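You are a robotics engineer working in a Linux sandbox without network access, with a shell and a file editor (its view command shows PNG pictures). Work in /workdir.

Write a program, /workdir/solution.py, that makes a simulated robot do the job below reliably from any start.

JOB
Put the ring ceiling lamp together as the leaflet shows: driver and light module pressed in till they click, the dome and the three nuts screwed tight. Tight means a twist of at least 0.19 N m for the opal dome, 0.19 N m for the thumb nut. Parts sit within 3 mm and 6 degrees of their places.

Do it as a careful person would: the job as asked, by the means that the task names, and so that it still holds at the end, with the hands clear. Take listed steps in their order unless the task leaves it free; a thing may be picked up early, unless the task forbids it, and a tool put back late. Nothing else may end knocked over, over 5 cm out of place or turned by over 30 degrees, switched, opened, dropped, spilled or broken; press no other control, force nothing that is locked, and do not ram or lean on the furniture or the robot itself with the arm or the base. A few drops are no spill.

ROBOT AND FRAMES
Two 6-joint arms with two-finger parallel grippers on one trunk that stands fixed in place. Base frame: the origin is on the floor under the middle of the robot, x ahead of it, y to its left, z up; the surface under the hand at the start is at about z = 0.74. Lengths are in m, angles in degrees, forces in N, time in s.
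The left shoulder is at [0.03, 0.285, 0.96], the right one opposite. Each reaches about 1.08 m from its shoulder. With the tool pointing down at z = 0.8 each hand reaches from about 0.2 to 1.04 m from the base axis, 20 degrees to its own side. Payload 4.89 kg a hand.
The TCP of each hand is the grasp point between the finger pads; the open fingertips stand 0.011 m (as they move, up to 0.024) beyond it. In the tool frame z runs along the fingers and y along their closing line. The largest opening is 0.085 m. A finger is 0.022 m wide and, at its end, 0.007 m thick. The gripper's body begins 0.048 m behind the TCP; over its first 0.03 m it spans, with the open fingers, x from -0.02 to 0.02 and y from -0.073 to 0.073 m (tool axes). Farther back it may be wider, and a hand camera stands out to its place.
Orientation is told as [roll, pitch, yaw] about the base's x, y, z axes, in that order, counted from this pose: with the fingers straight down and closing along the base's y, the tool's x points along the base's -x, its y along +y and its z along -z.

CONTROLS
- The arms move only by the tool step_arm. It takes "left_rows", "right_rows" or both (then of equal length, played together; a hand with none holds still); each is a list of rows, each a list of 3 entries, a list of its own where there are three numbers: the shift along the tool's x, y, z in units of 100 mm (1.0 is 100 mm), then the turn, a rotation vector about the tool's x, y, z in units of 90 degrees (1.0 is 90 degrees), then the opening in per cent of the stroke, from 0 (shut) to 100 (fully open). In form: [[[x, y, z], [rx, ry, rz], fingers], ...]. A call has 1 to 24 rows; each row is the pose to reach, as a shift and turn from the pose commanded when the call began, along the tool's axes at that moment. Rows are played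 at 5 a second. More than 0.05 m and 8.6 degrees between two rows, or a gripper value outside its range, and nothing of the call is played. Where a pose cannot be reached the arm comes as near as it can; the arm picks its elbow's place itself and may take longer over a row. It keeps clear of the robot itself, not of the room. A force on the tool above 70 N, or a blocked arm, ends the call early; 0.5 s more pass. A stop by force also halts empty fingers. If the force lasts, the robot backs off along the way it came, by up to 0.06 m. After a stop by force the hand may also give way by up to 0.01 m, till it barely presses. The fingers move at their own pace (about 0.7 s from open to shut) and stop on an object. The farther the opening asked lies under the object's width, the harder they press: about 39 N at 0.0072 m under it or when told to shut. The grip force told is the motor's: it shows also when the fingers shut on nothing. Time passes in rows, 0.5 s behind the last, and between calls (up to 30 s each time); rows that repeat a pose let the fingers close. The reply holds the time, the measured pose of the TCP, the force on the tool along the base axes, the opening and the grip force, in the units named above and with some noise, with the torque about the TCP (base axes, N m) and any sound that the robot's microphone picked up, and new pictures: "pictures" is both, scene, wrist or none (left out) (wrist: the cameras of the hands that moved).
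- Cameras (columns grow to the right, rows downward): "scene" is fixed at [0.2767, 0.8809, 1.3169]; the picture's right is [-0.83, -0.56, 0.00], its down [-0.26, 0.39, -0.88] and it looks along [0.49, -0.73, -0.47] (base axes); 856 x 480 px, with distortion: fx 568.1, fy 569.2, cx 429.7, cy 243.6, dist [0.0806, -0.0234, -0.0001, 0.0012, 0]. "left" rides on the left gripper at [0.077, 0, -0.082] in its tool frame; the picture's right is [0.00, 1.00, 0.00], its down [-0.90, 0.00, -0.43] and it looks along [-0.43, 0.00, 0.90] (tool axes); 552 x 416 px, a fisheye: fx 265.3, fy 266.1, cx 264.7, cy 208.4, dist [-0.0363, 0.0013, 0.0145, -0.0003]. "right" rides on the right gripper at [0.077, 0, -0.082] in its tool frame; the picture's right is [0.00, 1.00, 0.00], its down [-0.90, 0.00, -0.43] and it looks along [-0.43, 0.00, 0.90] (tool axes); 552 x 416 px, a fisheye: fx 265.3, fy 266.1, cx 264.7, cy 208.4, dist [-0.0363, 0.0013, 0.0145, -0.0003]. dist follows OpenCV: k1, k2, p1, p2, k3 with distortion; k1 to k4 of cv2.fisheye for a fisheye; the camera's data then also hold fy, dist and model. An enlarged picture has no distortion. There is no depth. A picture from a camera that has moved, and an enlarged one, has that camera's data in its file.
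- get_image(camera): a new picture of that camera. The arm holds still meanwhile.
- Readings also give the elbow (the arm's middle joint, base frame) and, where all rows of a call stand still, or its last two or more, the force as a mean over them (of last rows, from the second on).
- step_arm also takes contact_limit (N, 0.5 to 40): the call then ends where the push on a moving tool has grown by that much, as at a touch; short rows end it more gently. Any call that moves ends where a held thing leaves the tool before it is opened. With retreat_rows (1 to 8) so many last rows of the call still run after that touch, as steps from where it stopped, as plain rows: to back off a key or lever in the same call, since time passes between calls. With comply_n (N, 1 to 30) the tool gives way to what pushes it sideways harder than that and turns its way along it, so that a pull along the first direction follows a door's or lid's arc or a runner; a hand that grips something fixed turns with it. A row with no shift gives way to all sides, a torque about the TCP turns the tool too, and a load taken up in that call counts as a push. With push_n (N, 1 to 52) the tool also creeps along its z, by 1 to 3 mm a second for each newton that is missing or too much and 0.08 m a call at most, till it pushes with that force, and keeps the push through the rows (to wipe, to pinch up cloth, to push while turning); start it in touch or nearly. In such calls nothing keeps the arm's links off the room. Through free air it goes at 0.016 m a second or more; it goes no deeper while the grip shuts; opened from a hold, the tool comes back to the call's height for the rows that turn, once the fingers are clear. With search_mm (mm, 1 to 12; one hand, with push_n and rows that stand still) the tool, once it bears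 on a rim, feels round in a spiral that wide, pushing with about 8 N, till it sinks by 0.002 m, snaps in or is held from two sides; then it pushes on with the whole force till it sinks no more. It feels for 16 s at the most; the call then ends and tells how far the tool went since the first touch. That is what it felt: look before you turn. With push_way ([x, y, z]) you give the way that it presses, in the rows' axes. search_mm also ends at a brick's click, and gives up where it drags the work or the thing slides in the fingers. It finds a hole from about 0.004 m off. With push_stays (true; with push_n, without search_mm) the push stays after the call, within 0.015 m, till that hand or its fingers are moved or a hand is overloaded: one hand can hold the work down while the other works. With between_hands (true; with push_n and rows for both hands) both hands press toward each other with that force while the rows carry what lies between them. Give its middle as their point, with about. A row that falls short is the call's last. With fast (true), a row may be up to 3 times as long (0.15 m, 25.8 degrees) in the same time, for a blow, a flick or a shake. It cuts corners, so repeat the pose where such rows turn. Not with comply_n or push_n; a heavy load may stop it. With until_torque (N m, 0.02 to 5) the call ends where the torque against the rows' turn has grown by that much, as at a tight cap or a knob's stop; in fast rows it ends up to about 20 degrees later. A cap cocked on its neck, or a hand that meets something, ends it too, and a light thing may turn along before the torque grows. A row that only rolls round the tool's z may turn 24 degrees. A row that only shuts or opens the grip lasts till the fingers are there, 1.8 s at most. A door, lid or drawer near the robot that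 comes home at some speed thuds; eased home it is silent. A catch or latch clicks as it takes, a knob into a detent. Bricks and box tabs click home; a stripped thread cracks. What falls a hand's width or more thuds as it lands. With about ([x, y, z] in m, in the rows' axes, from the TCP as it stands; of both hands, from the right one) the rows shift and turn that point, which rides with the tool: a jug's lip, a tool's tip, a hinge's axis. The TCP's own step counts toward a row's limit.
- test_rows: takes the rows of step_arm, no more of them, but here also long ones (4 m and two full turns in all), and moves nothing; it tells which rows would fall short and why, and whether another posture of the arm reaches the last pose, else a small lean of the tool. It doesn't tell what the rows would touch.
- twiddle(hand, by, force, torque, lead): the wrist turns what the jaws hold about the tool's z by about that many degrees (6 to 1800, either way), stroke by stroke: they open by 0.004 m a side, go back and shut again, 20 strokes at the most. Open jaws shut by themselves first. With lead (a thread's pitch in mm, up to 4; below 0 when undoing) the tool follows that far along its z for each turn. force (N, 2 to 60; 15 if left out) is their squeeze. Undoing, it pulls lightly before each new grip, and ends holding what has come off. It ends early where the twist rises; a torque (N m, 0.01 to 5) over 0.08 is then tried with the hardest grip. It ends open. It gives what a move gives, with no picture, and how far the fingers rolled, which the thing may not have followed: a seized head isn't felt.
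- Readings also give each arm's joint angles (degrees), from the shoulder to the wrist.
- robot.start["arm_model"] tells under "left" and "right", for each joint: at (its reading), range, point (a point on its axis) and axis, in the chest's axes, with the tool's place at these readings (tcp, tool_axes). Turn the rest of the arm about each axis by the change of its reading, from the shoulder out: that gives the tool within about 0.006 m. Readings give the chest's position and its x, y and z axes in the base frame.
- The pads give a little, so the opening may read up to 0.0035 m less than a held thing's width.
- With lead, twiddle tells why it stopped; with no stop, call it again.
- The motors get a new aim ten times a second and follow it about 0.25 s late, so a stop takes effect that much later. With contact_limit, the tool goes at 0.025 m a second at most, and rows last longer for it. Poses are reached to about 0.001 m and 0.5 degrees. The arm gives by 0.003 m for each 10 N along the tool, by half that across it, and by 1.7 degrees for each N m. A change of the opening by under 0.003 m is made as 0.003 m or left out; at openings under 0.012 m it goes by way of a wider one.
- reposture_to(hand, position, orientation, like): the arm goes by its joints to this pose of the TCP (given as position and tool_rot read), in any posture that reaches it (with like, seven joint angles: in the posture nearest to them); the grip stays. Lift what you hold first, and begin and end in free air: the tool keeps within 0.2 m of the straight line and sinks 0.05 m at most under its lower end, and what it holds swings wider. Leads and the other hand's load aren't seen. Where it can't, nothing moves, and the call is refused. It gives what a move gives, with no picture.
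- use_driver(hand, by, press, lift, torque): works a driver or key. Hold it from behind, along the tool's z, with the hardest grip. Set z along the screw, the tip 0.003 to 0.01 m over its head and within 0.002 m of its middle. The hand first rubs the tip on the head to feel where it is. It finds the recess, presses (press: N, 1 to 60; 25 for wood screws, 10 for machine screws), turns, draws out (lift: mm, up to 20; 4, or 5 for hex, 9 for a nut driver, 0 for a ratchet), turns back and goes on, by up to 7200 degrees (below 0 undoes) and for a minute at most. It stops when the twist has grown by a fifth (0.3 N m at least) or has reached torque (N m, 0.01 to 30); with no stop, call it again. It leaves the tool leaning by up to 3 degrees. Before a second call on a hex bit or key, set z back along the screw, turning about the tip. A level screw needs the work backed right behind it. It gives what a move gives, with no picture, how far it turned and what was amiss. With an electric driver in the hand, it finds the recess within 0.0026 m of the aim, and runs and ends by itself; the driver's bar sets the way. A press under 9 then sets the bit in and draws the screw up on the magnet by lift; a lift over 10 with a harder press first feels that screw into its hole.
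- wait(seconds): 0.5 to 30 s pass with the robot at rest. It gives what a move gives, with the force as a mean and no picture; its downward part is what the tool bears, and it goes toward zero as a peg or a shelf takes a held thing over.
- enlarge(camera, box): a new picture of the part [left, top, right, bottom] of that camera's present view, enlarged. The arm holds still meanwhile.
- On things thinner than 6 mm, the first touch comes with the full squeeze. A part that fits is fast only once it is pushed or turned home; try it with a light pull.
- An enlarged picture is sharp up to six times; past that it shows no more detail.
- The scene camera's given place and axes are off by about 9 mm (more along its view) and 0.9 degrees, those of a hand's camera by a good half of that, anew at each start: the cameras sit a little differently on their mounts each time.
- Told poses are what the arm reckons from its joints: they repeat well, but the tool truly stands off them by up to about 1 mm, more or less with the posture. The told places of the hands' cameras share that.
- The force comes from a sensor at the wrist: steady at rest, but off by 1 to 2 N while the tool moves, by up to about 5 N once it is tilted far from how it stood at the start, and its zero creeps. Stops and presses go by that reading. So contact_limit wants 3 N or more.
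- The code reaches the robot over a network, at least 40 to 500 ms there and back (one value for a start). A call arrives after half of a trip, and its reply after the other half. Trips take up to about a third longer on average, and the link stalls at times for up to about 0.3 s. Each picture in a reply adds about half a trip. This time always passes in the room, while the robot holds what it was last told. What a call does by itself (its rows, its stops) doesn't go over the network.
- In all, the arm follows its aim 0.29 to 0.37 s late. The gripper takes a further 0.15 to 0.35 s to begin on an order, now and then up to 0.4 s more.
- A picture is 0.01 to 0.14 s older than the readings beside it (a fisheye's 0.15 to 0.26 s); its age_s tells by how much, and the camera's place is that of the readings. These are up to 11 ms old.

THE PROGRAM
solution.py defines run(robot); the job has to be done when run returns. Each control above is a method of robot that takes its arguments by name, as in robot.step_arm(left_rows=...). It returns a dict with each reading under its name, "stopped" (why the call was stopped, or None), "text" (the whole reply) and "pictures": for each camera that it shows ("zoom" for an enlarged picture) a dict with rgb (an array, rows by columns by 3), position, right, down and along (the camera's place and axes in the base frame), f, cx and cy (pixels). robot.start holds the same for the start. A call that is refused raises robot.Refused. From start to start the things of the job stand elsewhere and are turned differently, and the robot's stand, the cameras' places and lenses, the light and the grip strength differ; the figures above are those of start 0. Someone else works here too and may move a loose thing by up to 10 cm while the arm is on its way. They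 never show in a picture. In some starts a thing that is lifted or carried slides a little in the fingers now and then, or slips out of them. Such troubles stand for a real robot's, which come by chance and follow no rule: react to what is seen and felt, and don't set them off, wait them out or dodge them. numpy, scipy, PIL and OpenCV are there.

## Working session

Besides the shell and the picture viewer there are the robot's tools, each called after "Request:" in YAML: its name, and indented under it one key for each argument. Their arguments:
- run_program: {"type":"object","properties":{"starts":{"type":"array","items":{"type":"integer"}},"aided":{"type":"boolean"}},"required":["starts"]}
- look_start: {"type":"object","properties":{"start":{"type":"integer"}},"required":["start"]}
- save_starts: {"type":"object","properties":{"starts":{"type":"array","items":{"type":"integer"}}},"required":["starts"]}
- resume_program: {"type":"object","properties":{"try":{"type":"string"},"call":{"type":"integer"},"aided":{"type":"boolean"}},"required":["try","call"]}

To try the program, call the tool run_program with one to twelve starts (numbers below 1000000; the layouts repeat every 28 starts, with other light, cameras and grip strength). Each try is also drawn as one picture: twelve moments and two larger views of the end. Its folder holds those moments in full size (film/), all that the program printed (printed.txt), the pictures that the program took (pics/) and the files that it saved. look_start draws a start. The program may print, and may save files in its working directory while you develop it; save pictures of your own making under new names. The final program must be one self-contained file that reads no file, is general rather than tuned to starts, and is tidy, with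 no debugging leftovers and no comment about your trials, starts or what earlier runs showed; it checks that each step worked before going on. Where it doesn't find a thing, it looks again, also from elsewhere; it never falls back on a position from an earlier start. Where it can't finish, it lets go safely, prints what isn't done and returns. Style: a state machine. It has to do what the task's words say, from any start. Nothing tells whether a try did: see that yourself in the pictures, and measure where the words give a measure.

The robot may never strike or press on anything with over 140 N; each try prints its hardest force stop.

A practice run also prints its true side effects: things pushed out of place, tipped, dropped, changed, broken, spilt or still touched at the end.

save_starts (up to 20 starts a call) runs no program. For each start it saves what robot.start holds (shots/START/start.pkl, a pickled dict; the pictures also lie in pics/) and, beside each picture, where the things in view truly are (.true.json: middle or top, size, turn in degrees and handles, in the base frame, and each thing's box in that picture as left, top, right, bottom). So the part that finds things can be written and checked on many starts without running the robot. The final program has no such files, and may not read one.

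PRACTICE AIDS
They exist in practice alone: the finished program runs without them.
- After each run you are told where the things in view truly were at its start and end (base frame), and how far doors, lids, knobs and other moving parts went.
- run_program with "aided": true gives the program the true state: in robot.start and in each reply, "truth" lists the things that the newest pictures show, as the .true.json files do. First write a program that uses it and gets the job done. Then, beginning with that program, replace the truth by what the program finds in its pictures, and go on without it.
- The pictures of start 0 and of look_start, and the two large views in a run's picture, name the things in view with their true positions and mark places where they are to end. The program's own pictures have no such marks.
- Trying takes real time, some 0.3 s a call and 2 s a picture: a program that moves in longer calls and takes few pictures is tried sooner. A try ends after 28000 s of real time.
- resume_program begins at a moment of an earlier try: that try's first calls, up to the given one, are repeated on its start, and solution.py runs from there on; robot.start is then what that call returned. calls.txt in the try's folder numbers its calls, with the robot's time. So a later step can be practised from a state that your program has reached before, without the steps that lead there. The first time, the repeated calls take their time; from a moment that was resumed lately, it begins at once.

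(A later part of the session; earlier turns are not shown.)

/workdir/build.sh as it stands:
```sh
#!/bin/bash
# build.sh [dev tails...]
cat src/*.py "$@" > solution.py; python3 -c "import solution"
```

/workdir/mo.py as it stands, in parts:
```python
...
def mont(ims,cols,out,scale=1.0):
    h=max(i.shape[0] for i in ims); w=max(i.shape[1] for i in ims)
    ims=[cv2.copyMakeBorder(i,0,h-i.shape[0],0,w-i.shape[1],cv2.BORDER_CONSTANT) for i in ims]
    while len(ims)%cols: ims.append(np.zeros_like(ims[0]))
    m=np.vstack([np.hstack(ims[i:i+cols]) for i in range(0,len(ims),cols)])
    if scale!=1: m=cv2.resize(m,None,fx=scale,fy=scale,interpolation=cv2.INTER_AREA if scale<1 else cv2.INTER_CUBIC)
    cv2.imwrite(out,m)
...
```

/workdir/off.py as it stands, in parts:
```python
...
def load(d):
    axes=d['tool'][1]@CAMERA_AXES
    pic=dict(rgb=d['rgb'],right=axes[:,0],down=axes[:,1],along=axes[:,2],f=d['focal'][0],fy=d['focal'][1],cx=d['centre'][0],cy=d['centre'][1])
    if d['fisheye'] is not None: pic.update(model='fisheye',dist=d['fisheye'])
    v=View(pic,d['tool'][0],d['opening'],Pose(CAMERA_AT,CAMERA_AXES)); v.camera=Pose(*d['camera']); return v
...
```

```bash
cd /workdir && cat dev/common.py dev/e4.py dev/e6b.py dev/e7.py dev/e8.py off.py t.py mo.py
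```

```text
# ---- development only ----
import pickle,json
LOG=[]
_fit=fit
def draw(view,fits,others=()):
    im=view.rgb[:,:,::-1].astype(np.uint8).copy()
    for f in fits:
        p,n,s,px,ok=view.match(f.shape,f.pose,others,.0008)
        if len(p):
            for u,g in zip(view.project(p),ok&(np.abs(s)<np.maximum(.9*px,.0004))): cv2.circle(im,tuple((u*16).astype(int)),14,(0,255,0) if g else (0,0,255),-1,cv2.LINE_AA,4)
    return im
def P(pose): return '(%s | lean %s yaw %.2f)'%((pose.p*1000).round(2).tolist(),lean_of(pose.R[:,2]*np.sign(pose.R[2,2]))[:2].round(2).tolist(),(pose if pose.R[2,2]>0 else Pose(R=pose.R@DOWN)).yaw)
def F(f): return '%s %s share %.2f n %d sd %s'%(f.shape.name,P(f.pose),f.share,f.count,np.r_[f.spread[:3]*1000,np.degrees(f.spread[3:])].round(2).tolist())
def extra(r):
    return ' ; '.join(l for l in r['text'].split('\n') if not l.startswith(('left_','right_','clock','chest')) and 'joints allow' not in l)
def show(h,tag=''):
    print('%s t=%.0f %s F %s T %s w %.1f g %s %s'%(tag,h.reply['clock'],P(h.pose),h.reading('force').tolist(),h.reading('torque').tolist(),h.opening*1000,h.reading('gripper_force'),extra(h.reply)))
def around(shape,pose,margin=.01):
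    r=shape.radius+margin; top=STUD_TOP if shape is CANOPY else shape.height
    return pose.out(lathe([(r,0),(r if shape is not CANOPY else .07+margin,top)],12))
def scene_zoom(robot,p,half=45):
    pic=robot.start['pictures'].get('scene') or SCENE
    q=np.array(p)-pic['position']; u=np.array([q@pic['right'],q@pic['down']])/(q@pic['along'])*pic['f']+[pic['cx'],pic['cy']]
    return robot.enlarge(camera='scene',box=[int(u[0]-half*1.78),int(u[1]-half),int(u[0]+half*1.78),int(u[1]+half)])['pictures']['zoom']
class Proxy:
    def __init__(self,robot,start):
        self._r=robot; base=pickle.load(open('/workdir/shots/%d/start.pkl'%start,'rb'))
        self.start=dict(base); self.start.update({k:v for k,v in robot.start.items() if k!='pictures'})
    def __getattr__(self,k): return getattr(self._r,k)
def run(robot):
    L=Hand(robot,'left'); Rt=Hand(robot,'right')
    T={}
    for t in robot.start['truth']: T.setdefault(t['name'],[]).append(Pose([*t['centre'][:2],.74],spin(t['yaw'])))
    N=[0]
    def save(view,fits,tag,others=()):
        N[0]+=1; cv2.imwrite('d%02d_%s.png'%(N[0],tag),draw(view,fits,others))
        for f in fits: print(N[0],tag,F(f))
        LOG.append((tag,view.rgb.astype(np.uint8),view.focal,view.centre,view.fisheye,view.tool.p,view.tool.R,view.camera.p,view.camera.R,view.opening,[(f.shape.name,f.pose.p,f.pose.R) for f in fits]))
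    def side(tag,p):
        N[0]+=1; cv2.imwrite('d%02d_%s.png'%(N[0],tag),scene_zoom(robot,p)['rgb'][:,:,::-1])
    Rt.go(tool_pose([.45,-.5,1.08],0))
    lamp=T['lamp canopy'][0]; views=[]
    for yaw,lean in((90,0),(0,-15),(-100,0)):
        R=tool_pose([0,0,0],yaw,[0,lean,0]).R
        L.go(Pose(lamp.p+[0,0,.05]-R@[-.035,0,.135],R)); views.append(L.view(around(CANOPY,lamp)))
    L.mount,f=calibrate(views,CANOPY,lamp,L.mount); lamp=f.pose; table=lamp.p[2]
    d=Pose(CAMERA_AT,CAMERA_AXES).inverse()@L.mount; print('cal',d.p*1000,turn_of(d.R))
    for v in views: save(v,[f],'cal')
    TRAVEL=table+.17
    def up(): return L.aim.at_height(max(TRAVEL,L.aim.p[2]))
    def pick(shape,pose,grasp_of):
        g=grasp_of(pose); L.asked=STROKE
        L.go(up(),g.at_height(TRAVEL),g.at_height(table+(.11 if shape.radius<.05 else .16)))
        pose=pose.at_height(table)
        v=L.view(around(shape,pose)); f=fit([v],shape,sweep(v,shape,pose,.006),[.003,.003,.0002,.05,.05,3]); save(v,[f],'table')
        g=grasp_of(f.pose); L.asked=min(STROKE,shape.width+.018)
        L.go(g.shifted([0,0,.03])); L.go(g,step=.005,contact_limit=6); L.settle(g); show(L,'at')
        L.fingers(0); show(L,'shut'); held=L.pose.inverse()@f.pose
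        L.go(L.aim.shifted([0,0,.04]),step=.015); L.rest(); show(L,'lifted')
        return in_hand(shape,held)
    def in_hand(shape,held):
        pose=L.pose@held; v=L.view(around(shape,pose,.004)) if shape.radius<.05 else L.view()
        f=fit([v],shape,v.tool@held,[.001,.001,.001,1.5,1.5,1.5],frame=v.tool.R); save(v,[f],'hand')
        new=v.tool.inverse()@f.pose; print('   held change',((new.p-held.p)*1000).round(2),turn_of(new.R@held.R.T).round(2))
        return new
    def top_grasp(shape,yaw_of):
        return lambda pose: tool_pose(pose.p+[0,0,shape.tips+fingertip(shape.width)],yaw_of(pose))
    def target(seat,held,period,yaw=None):
        best=None
        for k in np.arange(0,360,period or 5):
            t=seat@Pose(R=spin(k))@held.inverse()
            c=abs(wrap(Pose(R=t.R@DOWN).yaw-(yaw or 0)))
            if best is None or c<best[0]: best=(c,t)
        return best[1]
    def lower(t,heights,limit=5):
        for z,step in heights:
            ok=L.go(L.corrected(t.shifted([0,0,z])),step=step,contact_limit=limit); L.rest(); show(L,'  low %.0f: left %.1f'%(z*1000,(L.pose.p[2]-t.p[2])*1000))
            if not ok: return False
        return True
    def release(w):
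        L.fingers(w); L.go(L.aim.shifted([0,0,.02]),step=.01); L.go(up())
    try:
        # driver
        held=pick(DRIVER,T['lamp driver'][0],top_grasp(DRIVER,lambda p:wrap(p.yaw+90,180)))
        t=target(lamp@Pose([0,0,.005]),held,180)
        L.go(up(),t.at_height(TRAVEL),t.shifted([0,0,.03])); held=in_hand(DRIVER,held); t=target(lamp@Pose([0,0,.005]),held,180)
        L.settle(t.shifted([0,0,.012])); lower(t,[(.003,.001),(-.002,.001)]); side('driver',lamp.p+[0,0,.05])
        for push in(10,20,30):
            L.play([L.aim]*8,push_n=push); L.aim=L.pose; show(L,'push %d left %.1f'%(push,(L.pose.p[2]-t.p[2])*1000))
            if 'click' in L.reply['text']: break
        release(.078); side('driver',lamp.p+[0,0,.05])
        L.asked=STROKE; L.go(tool_pose(lamp.p+[.02,0,.18],0)); v=L.view(around(CANOPY,lamp)); f=fit([v],CANOPY,lamp,[.002,.002,.0001,.02,.02,1],[(DRIVER,lamp@Pose([0,0,.005]))]); save(v,[f,fit([v],DRIVER,lamp@Pose([0,0,.005]),[.0003,.0003,.003,1,1,1])],'lamp'); lamp=f.pose
        # plate
        held=pick(PLATE,T['cover plate'][0],top_grasp(PLATE,lambda p:wrap(p.yaw+90,60)))
        seat=lamp@Pose([0,0,.0273]); t=target(seat,held,120)
        L.go(up(),t.at_height(TRAVEL),t.shifted([0,0,.095])); held=in_hand(PLATE,held); t=target(seat,held,120)
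        L.settle(t.shifted([0,0,.089])); side('plate',lamp.p+[0,0,.08]); save(L.view(),[],'plate')
        if lower(t,[(.078,.001),(.05,.004),(.02,.004),(.004,.004),(-.002,.001)]) or L.pose.p[2]-t.p[2]<.003: release(.06)
        else: return
        side('plate',lamp.p+[0,0,.05])
        L.asked=STROKE; L.go(tool_pose(lamp.p+[.02,0,.18],0)); v=L.view(around(CANOPY,lamp)); f=fit([v],PLATE,seat,[.002,.002,.002,.5,.5,1]); save(v,[f,fit([v],Studs(.035),lamp,[.001,.001,.0001,.02,.02,1])],'lamp'); plate=f.pose
        # module
        held=pick(MODULE,T['light module'][0],top_grasp(MODULE,lambda p:0))
        seat=plate@Pose([0,0,.0034]); yaw=wrap(lamp.yaw+90,60); t=target(seat,held,0,yaw)
        L.go(up(),t.at_height(TRAVEL),t.shifted([0,0,.035])); held=in_hand(MODULE,held); t=target(seat,held,0,yaw)
        L.settle(t.shifted([0,0,.018])); lower(t,[(.008,.001),(-.002,.001)]); side('module',lamp.p+[0,0,.05])
        for push in(10,20,30):
            L.play([L.aim]*8,push_n=push); L.aim=L.pose; show(L,'push %d left %.1f'%(push,(L.pose.p[2]-t.p[2])*1000))
            if 'click' in L.reply['text']: break
        release(.05); side('module',lamp.p+[0,0,.05])
        # dome
        held=pick(DOME,T['opal dome'][0],top_grasp(DOME,lambda p:0))
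        t=target(seat,held,0,yaw+12)
        L.go(up(),t.at_height(TRAVEL),t.shifted([0,0,.035])); held=in_hand(DOME,held); t=target(seat,held,0,yaw+12)
        L.settle(t.shifted([0,0,.026])); lower(t,[(.016,.001),(-.002,.001)],4); side('dome',lamp.p+[0,0,.05])
        print('STATE',repr((lamp.p.tolist(),lamp.yaw,t.p.tolist(),L.mount.p.tolist(),turn_of(L.mount.R).tolist())))
    finally:
        pickle.dump(LOG,open('log.pkl','wb'))
def run(robot):
    robot=Proxy(robot,3)
    L=Hand(robot,'left'); L.rest(); L.aim=L.pose; L.asked=0
    L.mount=Pose([0.07324,-0.00169,-0.08469],turn([-19.807,-20.144,88.528]))
    lamp=Pose([0.67663,0.14168,0.74067],spin(-86.3)); table=lamp.p[2]
    T={}
    for t in json.load(open('/workdir/shots/3/pics/000_scene.true.json'))['things']: T.setdefault(t['name'],[]).append(Pose([*t['centre'][:2],.74],spin(t['yaw'])))
    N=[0]
    def save(view,fits,tag,others=()):
        N[0]+=1; cv2.imwrite('d%02d_%s.png'%(N[0],tag),draw(view,fits,others))
        for f in fits: print(N[0],tag,F(f))
        LOG.append((tag,view.rgb.astype(np.uint8),view.focal,view.centre,view.fisheye,view.tool.p,view.tool.R,view.camera.p,view.camera.R,view.opening,[(f.shape.name,f.pose.p,f.pose.R) for f in fits]))
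    def side(tag,p,half=60):
        N[0]+=1; cv2.imwrite('d%02d_%s.png'%(N[0],tag),scene_zoom(robot,p,half)['rgb'][:,:,::-1])
    TRAVEL=table+.17
    def up(): return L.aim.at_height(max(TRAVEL,L.aim.p[2]))
    def pick(shape,pose,grasp_of):
        g=grasp_of(pose); L.asked=STROKE
        if shape.radius<.05: L.go(up(),g.at_height(TRAVEL),g.at_height(table+.11))
        else: L.go(up(),g.at_height(TRAVEL+.06))
        pose=pose.at_height(table)
        v=L.view(around(shape,pose)) if shape.radius<.05 else L.view()
        f=fit([v],shape,sweep(v,shape,pose,.006),[.003,.003,.0002,.05,.05,3]); save(v,[f],'table')
        g=grasp_of(f.pose); L.asked=min(STROKE,shape.width+.018)
        L.go(g.shifted([0,0,.03])); L.go(g,step=.005,contact_limit=6); L.settle(g); show(L,'at')
        L.fingers(0); show(L,'shut'); held=L.pose.inverse()@f.pose
        L.go(L.aim.shifted([0,0,.04]),step=.015); L.rest(); show(L,'lifted')
        return in_hand(shape,held)
    def in_hand(shape,held):
        pose=L.pose@held; v=L.view(around(shape,pose,.004)) if shape.radius<.05 else L.view()
        f=fit([v],shape,v.tool@held,[.001,.001,.001,1.5,1.5,1.5] if shape.radius<.05 else [.002,.002,.006,3,3,1.5],frame=v.tool.R,windows=(.005,.004,.003,.002,.0015,.001,.0007) if shape.radius>.05 else (.003,.002,.0015,.001,.0007)); save(v,[f],'hand')
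        new=v.tool.inverse()@f.pose; print('   held change',((new.p-held.p)*1000).round(2),turn_of(new.R@held.R.T).round(2))
        return new
    def top_grasp(shape,yaw_of):
        return lambda pose: tool_pose(pose.p+[0,0,shape.tips+fingertip(shape.width)],yaw_of(pose))
    def rim_grasp(shape):
        def g(pose):
            a=min((pose.yaw+30+120*k for k in range(3)),key=lambda a:apart(pose.p+shape.radius*heading(a),L.shoulder))
            return tool_pose(pose.p+(shape.radius-.0054)*heading(a)+[0,0,shape.tips+fingertip(shape.width)],wrap(a+90,180))
        return g
    def target(seat,held,period,yaw=None,near=False):
        best=None
        for k in np.arange(0,360,period or 5):
            t=seat@Pose(R=spin(k))@held.inverse()
            c=abs(wrap(Pose(R=t.R@DOWN).yaw-(yaw or 0)))+1000*(not L.reaches(t.at_height(TRAVEL)))
            if best is None or c<best[0]: best=(c,t)
        return best[1]
    def lower(t,heights,limit=5):
        for z,step in heights:
            ok=L.go(L.corrected(t.shifted([0,0,z])),step=step,contact_limit=limit); print('   ',L.reply['stopped']); L.rest(); show(L,'  low %.0f: left %.1f'%(z*1000,(L.pose.p[2]-t.p[2])*1000))
            if not ok: return False
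        return True
    def release(w):
        L.fingers(w); L.go(L.aim.shifted([0,0,.02]),step=.01); L.go(up())
    def studs(bare,lamp):
        L.asked=STROKE; L.go(tool_pose(lamp.p+[.02,0,.21],0)); v=L.view(around(CANOPY,lamp)); f=fit([v],Studs(bare),lamp,[.001,.001,.0001,.02,.02,1]); save(v,[f],'studs'); return f.pose,v
    def ring(shape,name,z0,lamp):
        held=pick(shape,T[name][0],rim_grasp(shape))
        seat=lamp@Pose([0,0,z0]); t=target(seat,held,120); top=.112-z0
        L.go(up(),t.at_height(TRAVEL),t.shifted([0,0,top+.012])); held=in_hand(shape,held); t=target(seat,held,120)
        L.go(t.shifted([0,0,top+.004])); L.settle(t.shifted([0,0,top+.004])); held=in_hand(shape,held); side('ring',lamp.p+[0,0,.08])
        ok=lower(t,[(top-.006,.001)]+[(z,.004) for z in np.arange(top-.025,.004,-.025)]+[(.004,.004),(-.004,.001)]); side('ring',lamp.p+[0,0,.08])
        in_hand(shape,held)
        if ok or L.pose.p[2]-t.p[2]<.004: release(.025); return True
    try:
        lamp=Pose([.6767,.14155,.7406],spin(-86.45)); shape=LARGE_RING
        held=in_hand(shape,L.pose.inverse()@Pose([.71446,-.313,.77919],turn([.56,0,0])@spin(167.3)))
        seat=lamp@Pose([0,0,.0803]); t=target(seat,held,120); top=.112-.0803
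        L.go(L.aim.shifted([-.03,.03,.1])); print(L.reply['stopped']); L.go(t.at_height(TRAVEL),t.shifted([0,0,top+.012])); print(L.reply['stopped']); held=in_hand(shape,held); t=target(seat,held,120)
        L.go(t.shifted([0,0,top+.005])); L.settle(t.shifted([0,0,top+.005])); held=in_hand(shape,held); side('ring',lamp.p+[0,0,.08])
        ok=lower(t,[(top-.006,.001),(.004,.004),(-.004,.001)]); side('ring',lamp.p+[0,0,.08])
        in_hand(shape,held)
        if ok or L.pose.p[2]-t.p[2]<.004: release(.025)
        else: return
        lamp,v=studs(.103,lamp); save(v,[fit([v],LARGE_RING,lamp@Pose([0,0,.080]),[.001,.001,.003,1,1,1])],'seated')
        for k in range(1):
            held=pick(NUT,T['thumb nut'][k],top_grasp(NUT,lambda p:wrap(p.yaw+15,30)))
            seat=lamp@Pose(STUDS[k]+[0,0,.102]); t=target(seat,held,30,100)
            L.go(up(),t.at_height(TRAVEL),t.shifted([0,0,.022])); held=in_hand(NUT,held); t=target(seat,held,30,100)
            L.go(t.shifted([0,0,.014])); L.settle(t.shifted([0,0,.014])); in_hand(NUT,held)
            ok=lower(t,[(0,.001)],4); side('nut',lamp.p+[0,0,.08])
        print('STATE',repr((lamp.p.tolist(),lamp.yaw,t.p.tolist())))
    finally:
        pickle.dump(LOG,open('log.pkl','wb'))
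def run(robot):
    L=Hand(robot,'left'); Rt=Hand(robot,'right')
    T={}
    for t in robot.start['truth']: T.setdefault(t['name'],[]).append(Pose([*t['centre'][:2],.74],spin(t['yaw'])))
    lamp=T['lamp canopy'][0]
    Rt.go(tool_pose([.45,-.5,1.08],0))
    a=min((lamp.yaw+30+120*k for k in range(3)),key=lambda a:apart(lamp.p+.085*heading(a),L.shoulder))
    g=tool_pose(lamp.p+.083*heading(a)+[0,0,.011+fingertip(.004)],wrap(a+90,180))
    L.asked=.022; L.go(g.at_height(.92),g.shifted([0,0,.03])); L.go(g,step=.005,contact_limit=6); show(L,'at'); L.fingers(0); show(L,'shut')
    L.go(L.aim.shifted([0,0,.04]),step=.015); L.rest(); show(L,'lifted')
    cv2.imwrite('a.png',scene_zoom(robot,lamp.p+[0,0,.08],60)['rgb'][:,:,::-1])
    e=Pose(lamp.p+[-.0,-.11,.04],spin(45))@Pose(lamp.p+[0,0,.04]).inverse()@L.aim
    L.go(e); L.go(e.shifted([0,0,-.042]),step=.005,contact_limit=6); show(L,'down'); L.fingers(.022); L.go(L.aim.at_height(.95))
def run(robot):
    L=Hand(robot,'left'); Rt=Hand(robot,'right'); T=robot.start['truth']; out=[]
    def keep(h,tag,pts=None):
        v=h.view(pts); v.rgb=v.rgb.astype(np.uint8); d=dict(v.__dict__); d.pop('channels'); d.pop('cache'); d['tool']=(v.tool.p,v.tool.R); d['camera']=(v.camera.p,v.camera.R); out.append((tag,d))
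    Rt.go(tool_pose([.4,-.6,1.08],0))
    def facing(h,p,lean):
        a=bearing(np.array(p)-h.shoulder); return tool_pose(p,a,-lean*heading(a+90))
    for p,lean in(((.55,.42,1.08),0),((.82,.36,1.03),10),((.8,.03,1.03),12),((.6,-.12,1.05),8)):
        t=facing(L,p,lean); ok=L.go(t); print(L.reaches(t),ok,round(L.posture(t)[0],3),end=' '); keep(L,'survey')
    for t in T:
        if t['name'] in('opal dome','light module','thumb nut'):
            p=np.array([*t['centre'][:2],.91]); pose=next((q for q in(facing(L,p,l) for l in(0,10,20,30)) if L.reaches(q)),None)
            if pose is not None:
                ok=L.go(pose); print(int(ok),round(L.posture(pose)[0],3),end=' '); keep(L,'hover'); keep(L,'zoom',lathe([(.04,.74),(.04,.78)],8)+[*p[:2],0])
    pickle.dump((T,out),open('views.pkl','wb'))
from solution import *
import pickle,json,time,sys,collections,glob
from mo import mont
NAMES={'canopy':'lamp canopy','driver':'lamp driver','cover plate':'cover plate','light module':'light module','dome':'opal dome','small ring':'small light ring','large ring':'large light ring','sleeve':'spacer sleeve','nut':'thumb nut'}
ALLS=[CANOPY,DRIVER,PLATE,MODULE,DOME,SLEEVE,NUT,SMALL_RING,LARGE_RING]
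def load(d):
    axes=d['tool'][1]@CAMERA_AXES
    pic=dict(rgb=d['rgb'],right=axes[:,0],down=axes[:,1],along=axes[:,2],f=d['focal'][0],fy=d['focal'][1],cx=d['centre'][0],cy=d['centre'][1])
    if d['fisheye'] is not None: pic.update(model='fisheye',dist=d['fisheye'])
    v=View(pic,d['tool'][0],d['opening'],Pose(CAMERA_AT,CAMERA_AXES)); v.camera=Pose(*d['camera']); return v
def paint(ch):
    im=np.zeros(ch.seen.shape+(3,),np.uint8); im[ch.bare]=(120,150,160); im[ch.dark]=(60,30,30); im[ch.white]=255; im[ch.brass]=(0,180,255); return im
from off import *
ims=[]; E=collections.defaultdict(list); bad=[]
for s in (0,2,4,5,7,11):
  T,V=pickle.load(open('runs/015_start%d/views.pkl'%s,'rb')); best={}
  for n,(tag,d) in enumerate(V):
    if tag!='survey': continue
    v=load(d); ch=Chart(v,.74); fs=ch.things(ALLS); im=paint(ch)
    for f in fs:
        dd,k=min((apart(t['centre'],f.pose.p),k) for k,t in enumerate(T)); t=T[k]
        ok=dd<.03 and t['name']==NAMES[f.shape.name]
        if dd<.03:
            if k not in best or f.quality>best[k].quality: best[k]=f
        else: bad.append('%d/%d none>%s q%.2f'%(s,n,f.shape.name.split()[-1],f.quality))
        cv2.circle(im,tuple(cells_of(f.pose.p).astype(int)),int(f.shape.radius/CELL)+2,(0,255,0) if ok else (0,0,255),1)
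    if s in map(int,sys.argv[1:]): ims.append(im[30:400,60:640])
  for k,t in enumerate(T):
    if k not in best: bad.append('%d MISS %s'%(s,t['name']))
    elif NAMES[best[k].shape.name]!=t['name']: bad.append('%d %s>%s q%.2f'%(s,t['name'],best[k].shape.name,best[k].quality))
    else: E[t['name']].append((apart(t['centre'],best[k].pose.p)*1000,best[k].quality))
print({k:(len(e),round(max(e)[0]),round(min(q for _,q in e),2)) for k,e in E.items()}); print('; '.join(bad))
mont(ims,4,'v/m.png',.75)
import cv2,numpy as np,sys,glob
def mont(ims,cols,out,scale=1.0):
    h=max(i.shape[0] for i in ims); w=max(i.shape[1] for i in ims)
    ims=[cv2.copyMakeBorder(i,0,h-i.shape[0],0,w-i.shape[1],cv2.BORDER_CONSTANT) for i in ims]
    while len(ims)%cols: ims.append(np.zeros_like(ims[0]))
    m=np.vstack([np.hstack(ims[i:i+cols]) for i in range(0,len(ims),cols)])
    if scale!=1: m=cv2.resize(m,None,fx=scale,fy=scale,interpolation=cv2.INTER_AREA if scale<1 else cv2.INTER_CUBIC)
    cv2.imwrite(out,m)
if __name__=='__main__':
    run=glob.glob('runs/%03d_*'%int(sys.argv[1]))[0]; cols=int(sys.argv[2]); scale=float(sys.argv[3])
    fs=[f for a in sys.argv[4:] for f in sorted(glob.glob(run+'/pics/%03d_*.png'%int(a)) if a.isdigit() else glob.glob(run+'/'+a))]
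    ims=[]
    for f in fs:
        im=cv2.imread(f); cv2.putText(im,f.split('/')[-1][:-4],(5,15),0,0.5,(0,0,255),1); ims.append(im)
    mont(ims,cols,'v/m.png',scale)
```

View /workdir/start0/pics/000_scene.png

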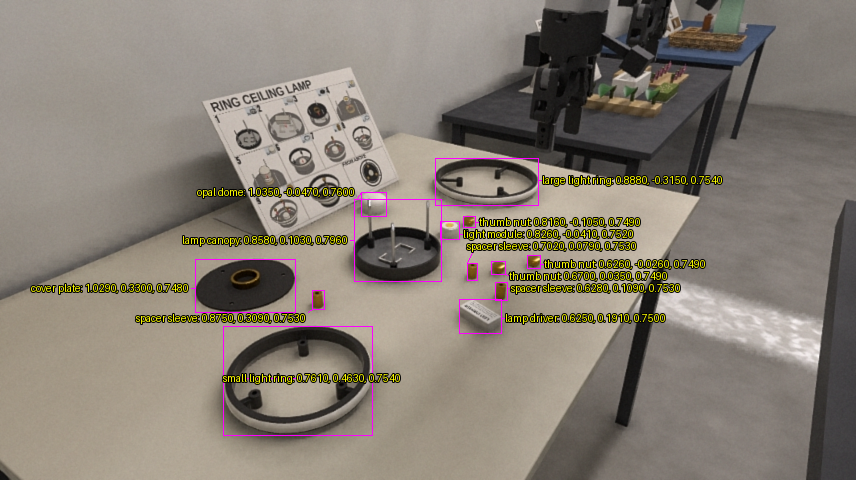

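```bash
cd /workdir && cat lay.py; ./build.sh dev/common.py; python3 - <<'E'
import json,numpy as np
for s in range(14):
    T=json.load(open('shots/%d/pics/000_scene.true.json'%s))['things']
    print(s,' '.join('%s(%.2f,%.2f)'%(t['name'].split()[-1][:3] if 'ring' not in t['name'] else t['name'][0]+'R',t['centre'][0],t['centre'][1]) for t in T))
print(T[0])
E
nproc; time python3 t.py 0 11
```

```text
import json,pickle,numpy as np,glob,sys
for s in range(28):
    try: st=pickle.load(open(f'shots/{s}/start.pkl','rb'))
    except: continue
    th={}
    for c in ['scene','left','right']:
        for t in json.load(open(f'shots/{s}/pics/000_{c}.true.json'))['things']:
            th[(t['name'],tuple(t['centre']))]=t
    print('==',s,st['left_position'],st['right_position'],st['chest position'],st['pictures']['scene']['position'],len(th))
    print('  ',' | '.join(f"{t['name'].split()[0][:5]} {t['centre'][0]:.2f},{t['centre'][1]:.2f} y{t['yaw']:.0f}" for t in th.values()))
    print('  ',{t['name'].split()[0]:(t['size'],t['foot_top_z'][0]) for t in th.values()})
0 can(0.86,0.10) pla(1.03,0.33) sR(0.76,0.46) lR(0.89,-0.32) sle(0.88,0.31) sle(0.70,0.08) sle(0.63,0.11) dri(0.62,0.19) mod(0.83,-0.04) dom(1.03,-0.05) nut(0.63,-0.03) nut(0.82,-0.10) nut(0.67,0.04)
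1 can(0.69,0.14) pla(0.84,0.37) sR(0.70,0.58) lR(0.69,-0.27) sle(0.91,0.24) sle(0.66,0.29) sle(0.60,0.28) dri(0.55,0.07) mod(0.73,0.01) dom(0.88,0.07) nut(0.60,-0.00) nut(0.85,0.14) nut(0.76,-0.07)
2 can(0.87,0.10) pla(0.88,0.31) sR(0.74,0.55) lR(0.91,-0.25) sle(0.75,0.19) sle(0.71,0.31) sle(0.65,0.10) dri(0.73,-0.07) mod(0.72,0.03) dom(1.00,-0.04) nut(0.83,-0.02) nut(0.65,-0.12) nut(0.74,0.11)
3 can(0.68,0.14) pla(0.85,0.34) sR(0.59,0.55) lR(0.72,-0.31) sle(0.51,0.39) sle(0.62,-0.05) sle(0.67,0.28) dri(0.50,0.29) mod(0.84,0.18) dom(0.83,-0.02) nut(0.61,0.34) nut(0.90,0.17) nut(0.91,-0.03)
4 can(0.80,0.05) pla(0.95,0.25) sR(0.67,0.43) lR(0.71,-0.36) sle(0.67,0.14) sle(0.83,0.29) sle(0.88,0.45) dri(0.79,0.23) mod(0.61,-0.02) dom(0.86,-0.11) nut(0.59,0.04) nut(0.68,-0.09) nut(0.98,0.09)
5 can(0.78,0.03) pla(0.93,0.26) sR(0.84,0.40) lR(0.83,-0.36) sle(0.64,-0.09) sle(0.58,-0.02) sle(0.83,-0.09) dri(0.74,0.16) mod(0.58,-0.08) dom(0.95,0.06) nut(0.80,-0.14) nut(0.95,-0.14) nut(0.90,-0.08)
6 can(0.75,0.17) pla(0.85,0.37) sR(0.71,0.62) lR(0.68,-0.19) sle(0.57,0.34) sle(0.61,0.41) sle(0.87,0.23) dri(0.59,0.10) mod(0.62,0.18) dom(0.89,0.12) nut(0.53,0.28) nut(0.70,-0.01) nut(0.65,0.01)
7 can(0.77,0.11) pla(0.89,0.47) sR(0.66,0.39) lR(0.73,-0.30) sle(0.58,0.21) sle(0.57,0.16) sle(0.82,-0.01) dri(0.66,-0.07) mod(0.90,-0.05) dom(0.94,0.03) nut(0.95,-0.05) nut(0.93,-0.15) nut(0.54,0.06)
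8 can(0.75,0.16) pla(0.88,0.36) sR(0.59,0.54) lR(0.74,-0.23) sle(0.56,0.25) sle(0.66,0.37) sle(0.72,0.36) dri(0.53,0.11) mod(0.65,-0.04) dom(0.92,0.18) nut(0.94,0.02) nut(0.59,0.20) nut(0.61,0.07)
9 can(0.76,0.04) pla(0.91,0.29) sR(0.59,0.41) lR(0.80,-0.34) sle(0.64,0.02) sle(0.57,0.01) sle(0.73,-0.09) dri(0.55,0.17) mod(0.65,-0.10) dom(0.95,-0.10) nut(0.88,-0.03) nut(0.58,-0.15) nut(0.67,0.17)
10 can(0.70,0.17) pla(0.95,0.32) sR(0.74,0.45) lR(0.65,-0.26) sle(0.66,0.04) sle(0.90,0.16) sle(0.58,0.27) dri(0.58,0.36) mod(0.54,0.14) dom(0.89,-0.07) nut(0.76,-0.02) nut(0.49,0.07) nut(0.92,0.11)
11 can(0.73,0.06) pla(0.90,0.25) sR(0.71,0.52) lR(0.66,-0.34) sle(0.58,0.32) sle(0.84,-0.06) sle(0.61,0.17) dri(0.93,0.05) mod(0.55,-0.03) dom(0.92,-0.06) nut(0.95,-0.15) nut(0.86,0.08) nut(0.53,-0.09)
12 can(0.69,0.15) pla(0.89,0.37) sR(0.59,0.54) lR(0.70,-0.23) sle(0.49,0.32) sle(0.74,0.32) sle(0.57,0.09) dri(0.63,0.31) mod(0.55,0.24) dom(0.85,0.05) nut(0.54,0.01) nut(0.82,0.24) nut(0.74,0.02)
13 can(0.76,0.05) pla(0.85,0.25) sR(0.69,0.48) lR(0.62,-0.29) sle(0.63,0.03) sle(0.59,-0.01) sle(0.52,0.07) dri(0.60,0.16) mod(0.48,0.15) dom(0.84,-0.12) nut(0.84,-0.19) nut(0.57,-0.06) nut(0.48,-0.05)
{'name': 'lamp canopy', 'centre': [0.76, 0.046, 0.796], 'size': [0.17, 0.17, 0.112], 'yaw': 78.0, 'tilt': 0, 'foot_top_z': [0.74, 0.852], 'box': [447, 210, 532, 285]}
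2
{'lamp canopy': (6, 8, np.float64(1.42)), 'cover plate': (6, 9, np.float64(1.39)), 'small light ring': (6, 10, np.float64(1.4)), 'large light ring': (6, 14, np.float64(1.26)), 'spacer sleeve': (18, 10, np.float64(0.15)), 'lamp driver': (6, 10, np.float64(0.26)), 'light module': (6, 9, np.float64(0.23)), 'thumb nut': (11, 9, np.float64(0.21))}
0/2 none>driver q-0.11; 0/2 none>driver q-0.35; 0/2 none>dome q0.17; 0/3 none>driver q-0.03; 0 opal dome>driver q0.15; 0 thumb nut>sleeve q0.47; 0 thumb nut>sleeve q0.35; 0 thumb nut>sleeve q0.50; 2/1 none>dome q0.21; 2/2 none>dome q0.20; 2/2 none>nut q-0.41; 2 opal dome>driver q0.22; 2 thumb nut>sleeve q0.46; 2 thumb nut>sleeve q0.43; 4/1 none>driver q-0.52; 4/2 none>driver q0.25; 4/3 none>dome q0.13; 4/3 none>nut q-0.51; 4 opal dome>driver q0.25; 4 thumb nut>sleeve q0.46; 5/2 none>dome q0.25; 5/3 none>driver q-0.19; 5 opal dome>driver q0.26; 7/1 none>dome q0.22; 7/2 none>driver q0.18; 7/3 none>driver q-0.39; 7 opal dome>driver q0.26; 11/0 none>driver q0.01; 11/1 none>driver q0.22; 11/2 none>driver q0.09; 11 opal dome>driver q0.22; 11 thumb nut>sleeve q0.48
real	0m16.111s
user	0m16.080s
sys	0m0.308s
```

```bash
cd /workdir && cat > t2.py <<'E'
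from off import *
ims=[]
for s in map(int,sys.argv[1:]):
  T,V=pickle.load(open('runs/015_start%d/views.pkl'%s,'rb'))
  ims+=[d['rgb'][:,:,::-1] for tag,d in V if tag=='survey'][1:]
mont(ims,3,'v/m.png',1)
E
python3 t2.py 0 7 11
```

```text
(no output)
```

View /workdir/v/m.png

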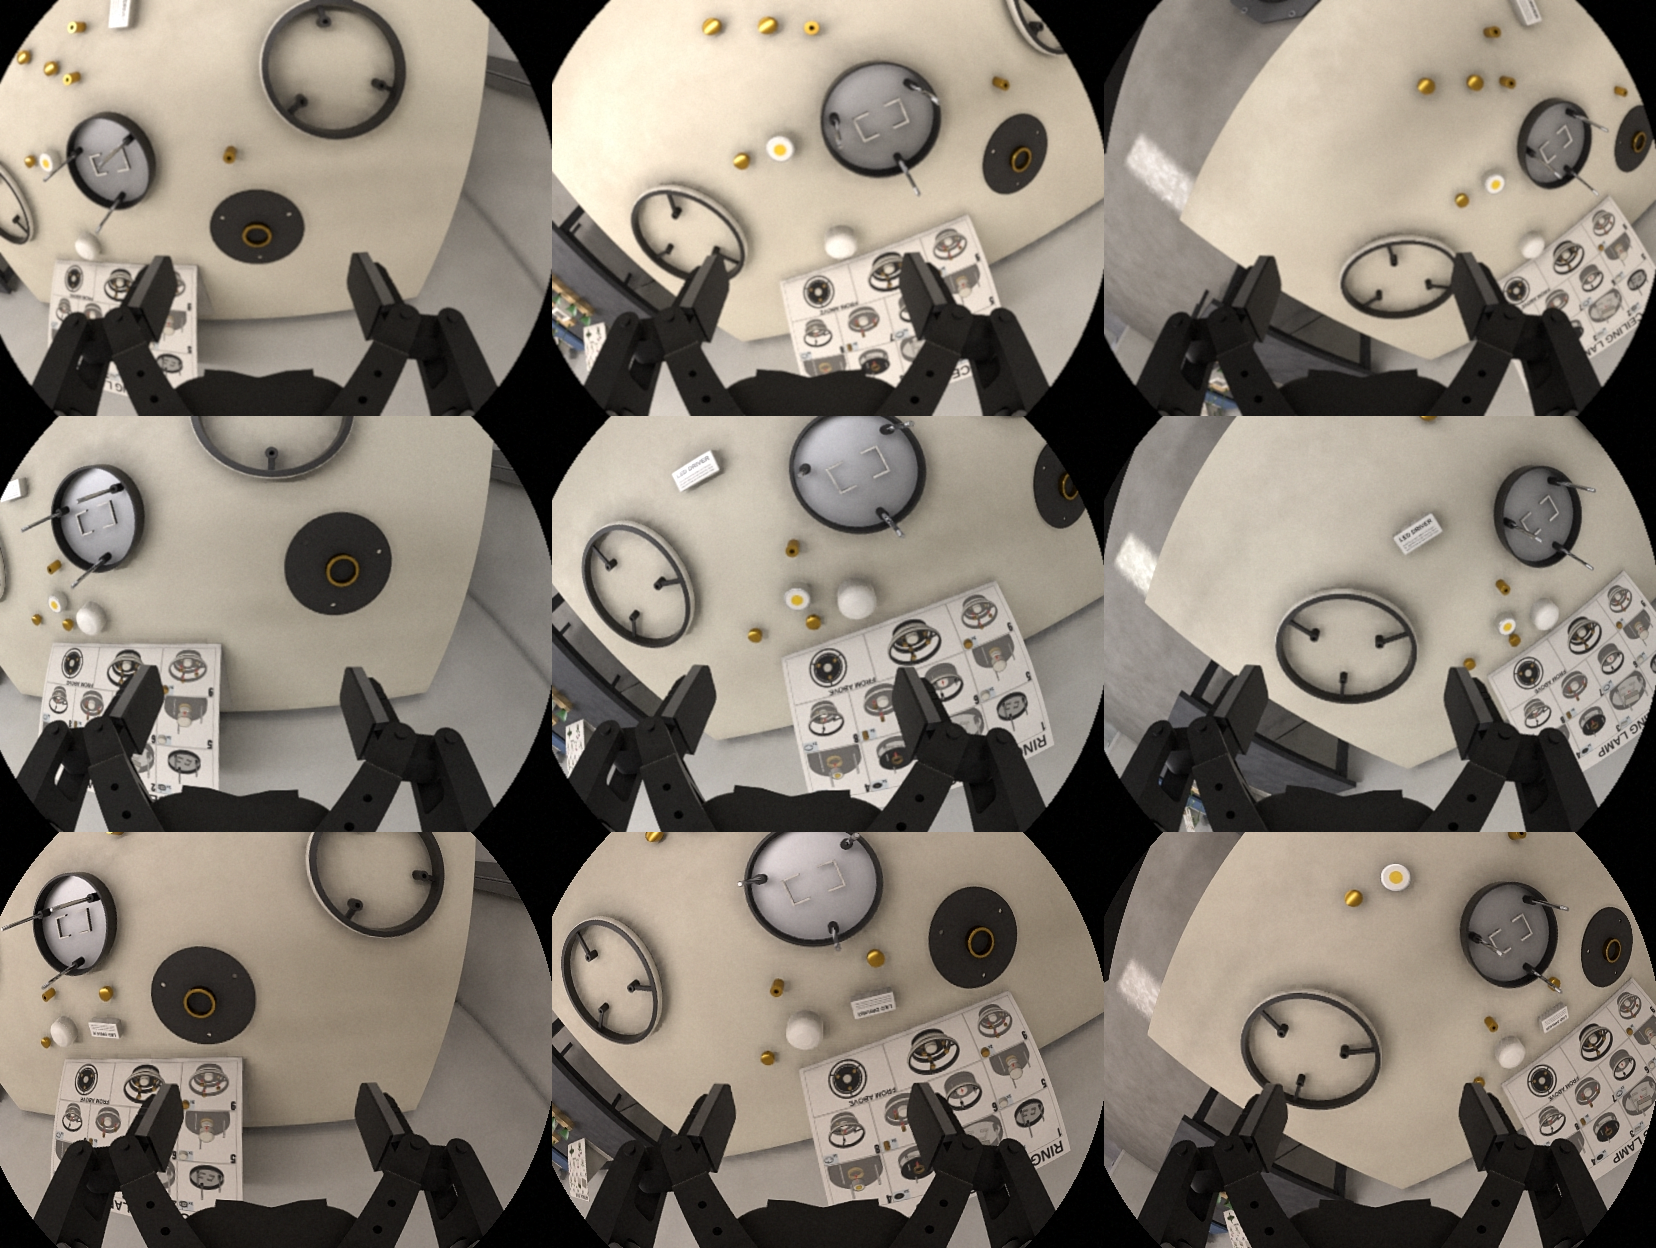

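```bash
cd /workdir && df -h . | tail -1; du -sh runs; ls runs/015_start0 runs/015_start0/pics | head -30; cat runs/015_start0/pics/$(ls runs/015_start0/pics | grep json | tail -1) | head -c 900; python3 - <<'E'
import json,pickle,numpy as np
for s in range(14):
    st=pickle.load(open('shots/%d/start.pkl'%s,'rb')); T=json.load(open('shots/%d/pics/000_scene.true.json'%s))['things']
    print(s,T[0]['foot_top_z'][0],T[0]['yaw'],np.round(st['chest position'],3).tolist(),np.round(st['left_position'],2).tolist(),np.round(st['right_position'],2).tolist(),np.round(st['left_tool_rot']).tolist())
print({t['name']:t['size'] for t in T})
E
```

```text
/dev/vda        252G  1.8G   80G   3% /
332M	runs
runs/015_start0:
calls.txt
film
film.png
pics
printed.txt
solution.py
views.pkl

runs/015_start0/pics:
000_left.json
000_left.png
000_right.json
000_right.png
000_scene.json
000_scene.png
005_left.json
005_left.png
009_left.json
009_left.png
012_left.json
012_left.png
016_left.json
016_left.png
020_left.json
020_left.png
021_zoom.json
021_zoom.png
024_left.json
024_left.png
{"position": [0.6035, 0.0768, 0.9923], "right": [0.5321, 0.8467, 0.0007], "down": [0.7618, -0.4792, 0.4359], "along": [0.3694, -0.2314, -0.9], "f": 1498.9, "cx": 276.9, "cy": 468.4, "age_s": 0.181}0 0.74 -90.0 [0.0, -0.0, 0.96] [0.53, 0.18, 1.07] [0.53, -0.18, 1.11] [0.0, 0.0, -0.0]
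1 0.74 -91.0 [-0.0, -0.0, 0.96] [0.51, 0.3, 1.11] [0.52, -0.2, 1.06] [0.0, 0.0, 0.0]
2 0.74 -89.0 [-0.0, 0.0, 0.96] [0.61, 0.28, 1.05] [0.66, -0.25, 1.07] [0.0, 0.0, 0.0]
3 0.74 -86.0 [-0.0, -0.0, 0.96] [0.57, 0.24, 1.07] [0.56, -0.22, 1.08] [-0.0, 0.0, 0.0]
4 0.74 -96.0 [0.0, 0.0, 0.96] [0.55, 0.24, 1.04] [0.64, -0.31, 1.1] [0.0, -0.0, 0.0]
5 0.74 -93.0 [-0.0, -0.0, 0.96] [0.55, 0.13, 1.08] [0.51, -0.24, 1.06] [0.0, 0.0, 0.0]
6 0.74 3.0 [-0.0, -0.0, 0.96] [0.61, 0.29, 1.03] [0.54, -0.15, 1.08] [0.0, 0.0, 0.0]
7 0.74 -87.0 [0.0, 0.0, 0.96] [0.6, 0.25, 1.05] [0.52, -0.22, 1.1] [0.0, 0.0, 0.0]
8 0.74 -89.0 [-0.0, 0.0, 0.96] [0.49, 0.27, 1.06] [0.54, -0.16, 1.07] [0.0, 0.0, 0.0]
9 0.74 -87.0 [-0.0, 0.0, 0.96] [0.54, 0.16, 1.07] [0.63, -0.3, 1.1] [-0.0, 0.0, 0.0]
10 0.74 95.0 [0.0, 0.0, 0.96] [0.53, 0.3, 1.06] [0.61, -0.16, 1.06] [0.0, 0.0, 0.0]
11 0.74 -95.0 [-0.0, 0.0, 0.96] [0.63, 0.28, 1.08] [0.55, -0.26, 1.12] [0.0, 0.0, 0.0]
12 0.74 -90.0 [0.0, 0.0, 0.96] [0.63, 0.32, 1.07] [0.58, -0.21, 1.11] [0.0, 0.0, 0.0]
13 0.74 78.0 [0.0, -0.0, 0.96] [0.52, 0.21, 1.05] [0.49, -0.27, 1.09] [0.0, 0.0, 0.0]
{'lamp canopy': [0.17, 0.17, 0.112], 'cover plate': [0.168, 0.169, 0.017], 'small light ring': [0.2, 0.2, 0.028], 'large light ring': [0.26, 0.26, 0.028], 'spacer sleeve': [0.018, 0.018, 0.026], 'lamp driver': [0.066, 0.032, 0.02], 'light module': [0.04, 0.04, 0.023], 'opal dome': [0.058, 0.058, 0.04], 'thumb nut': [0.025, 0.025, 0.018]}
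```

```bash
cd /workdir && cat > t2.py <<'E'
from off import *
ims=[]
L=pickle.load(open(glob.glob('runs/011_*/log.pkl')[0],'rb'))
for l in L:
    if l[-1] and l[-1][0][0]=='nut': ims.append(l[1][:,:,::-1])
for s in (0,7):
  T,V=pickle.load(open('runs/015_start%d/views.pkl'%s,'rb'))
  ims+=[d['rgb'][:,:,::-1] for tag,d in V if tag=='zoom'][-2:]
mont(ims[:8],4,'v/m.png',.8)
E
python3 t2.py
```

```text
(no output)
```

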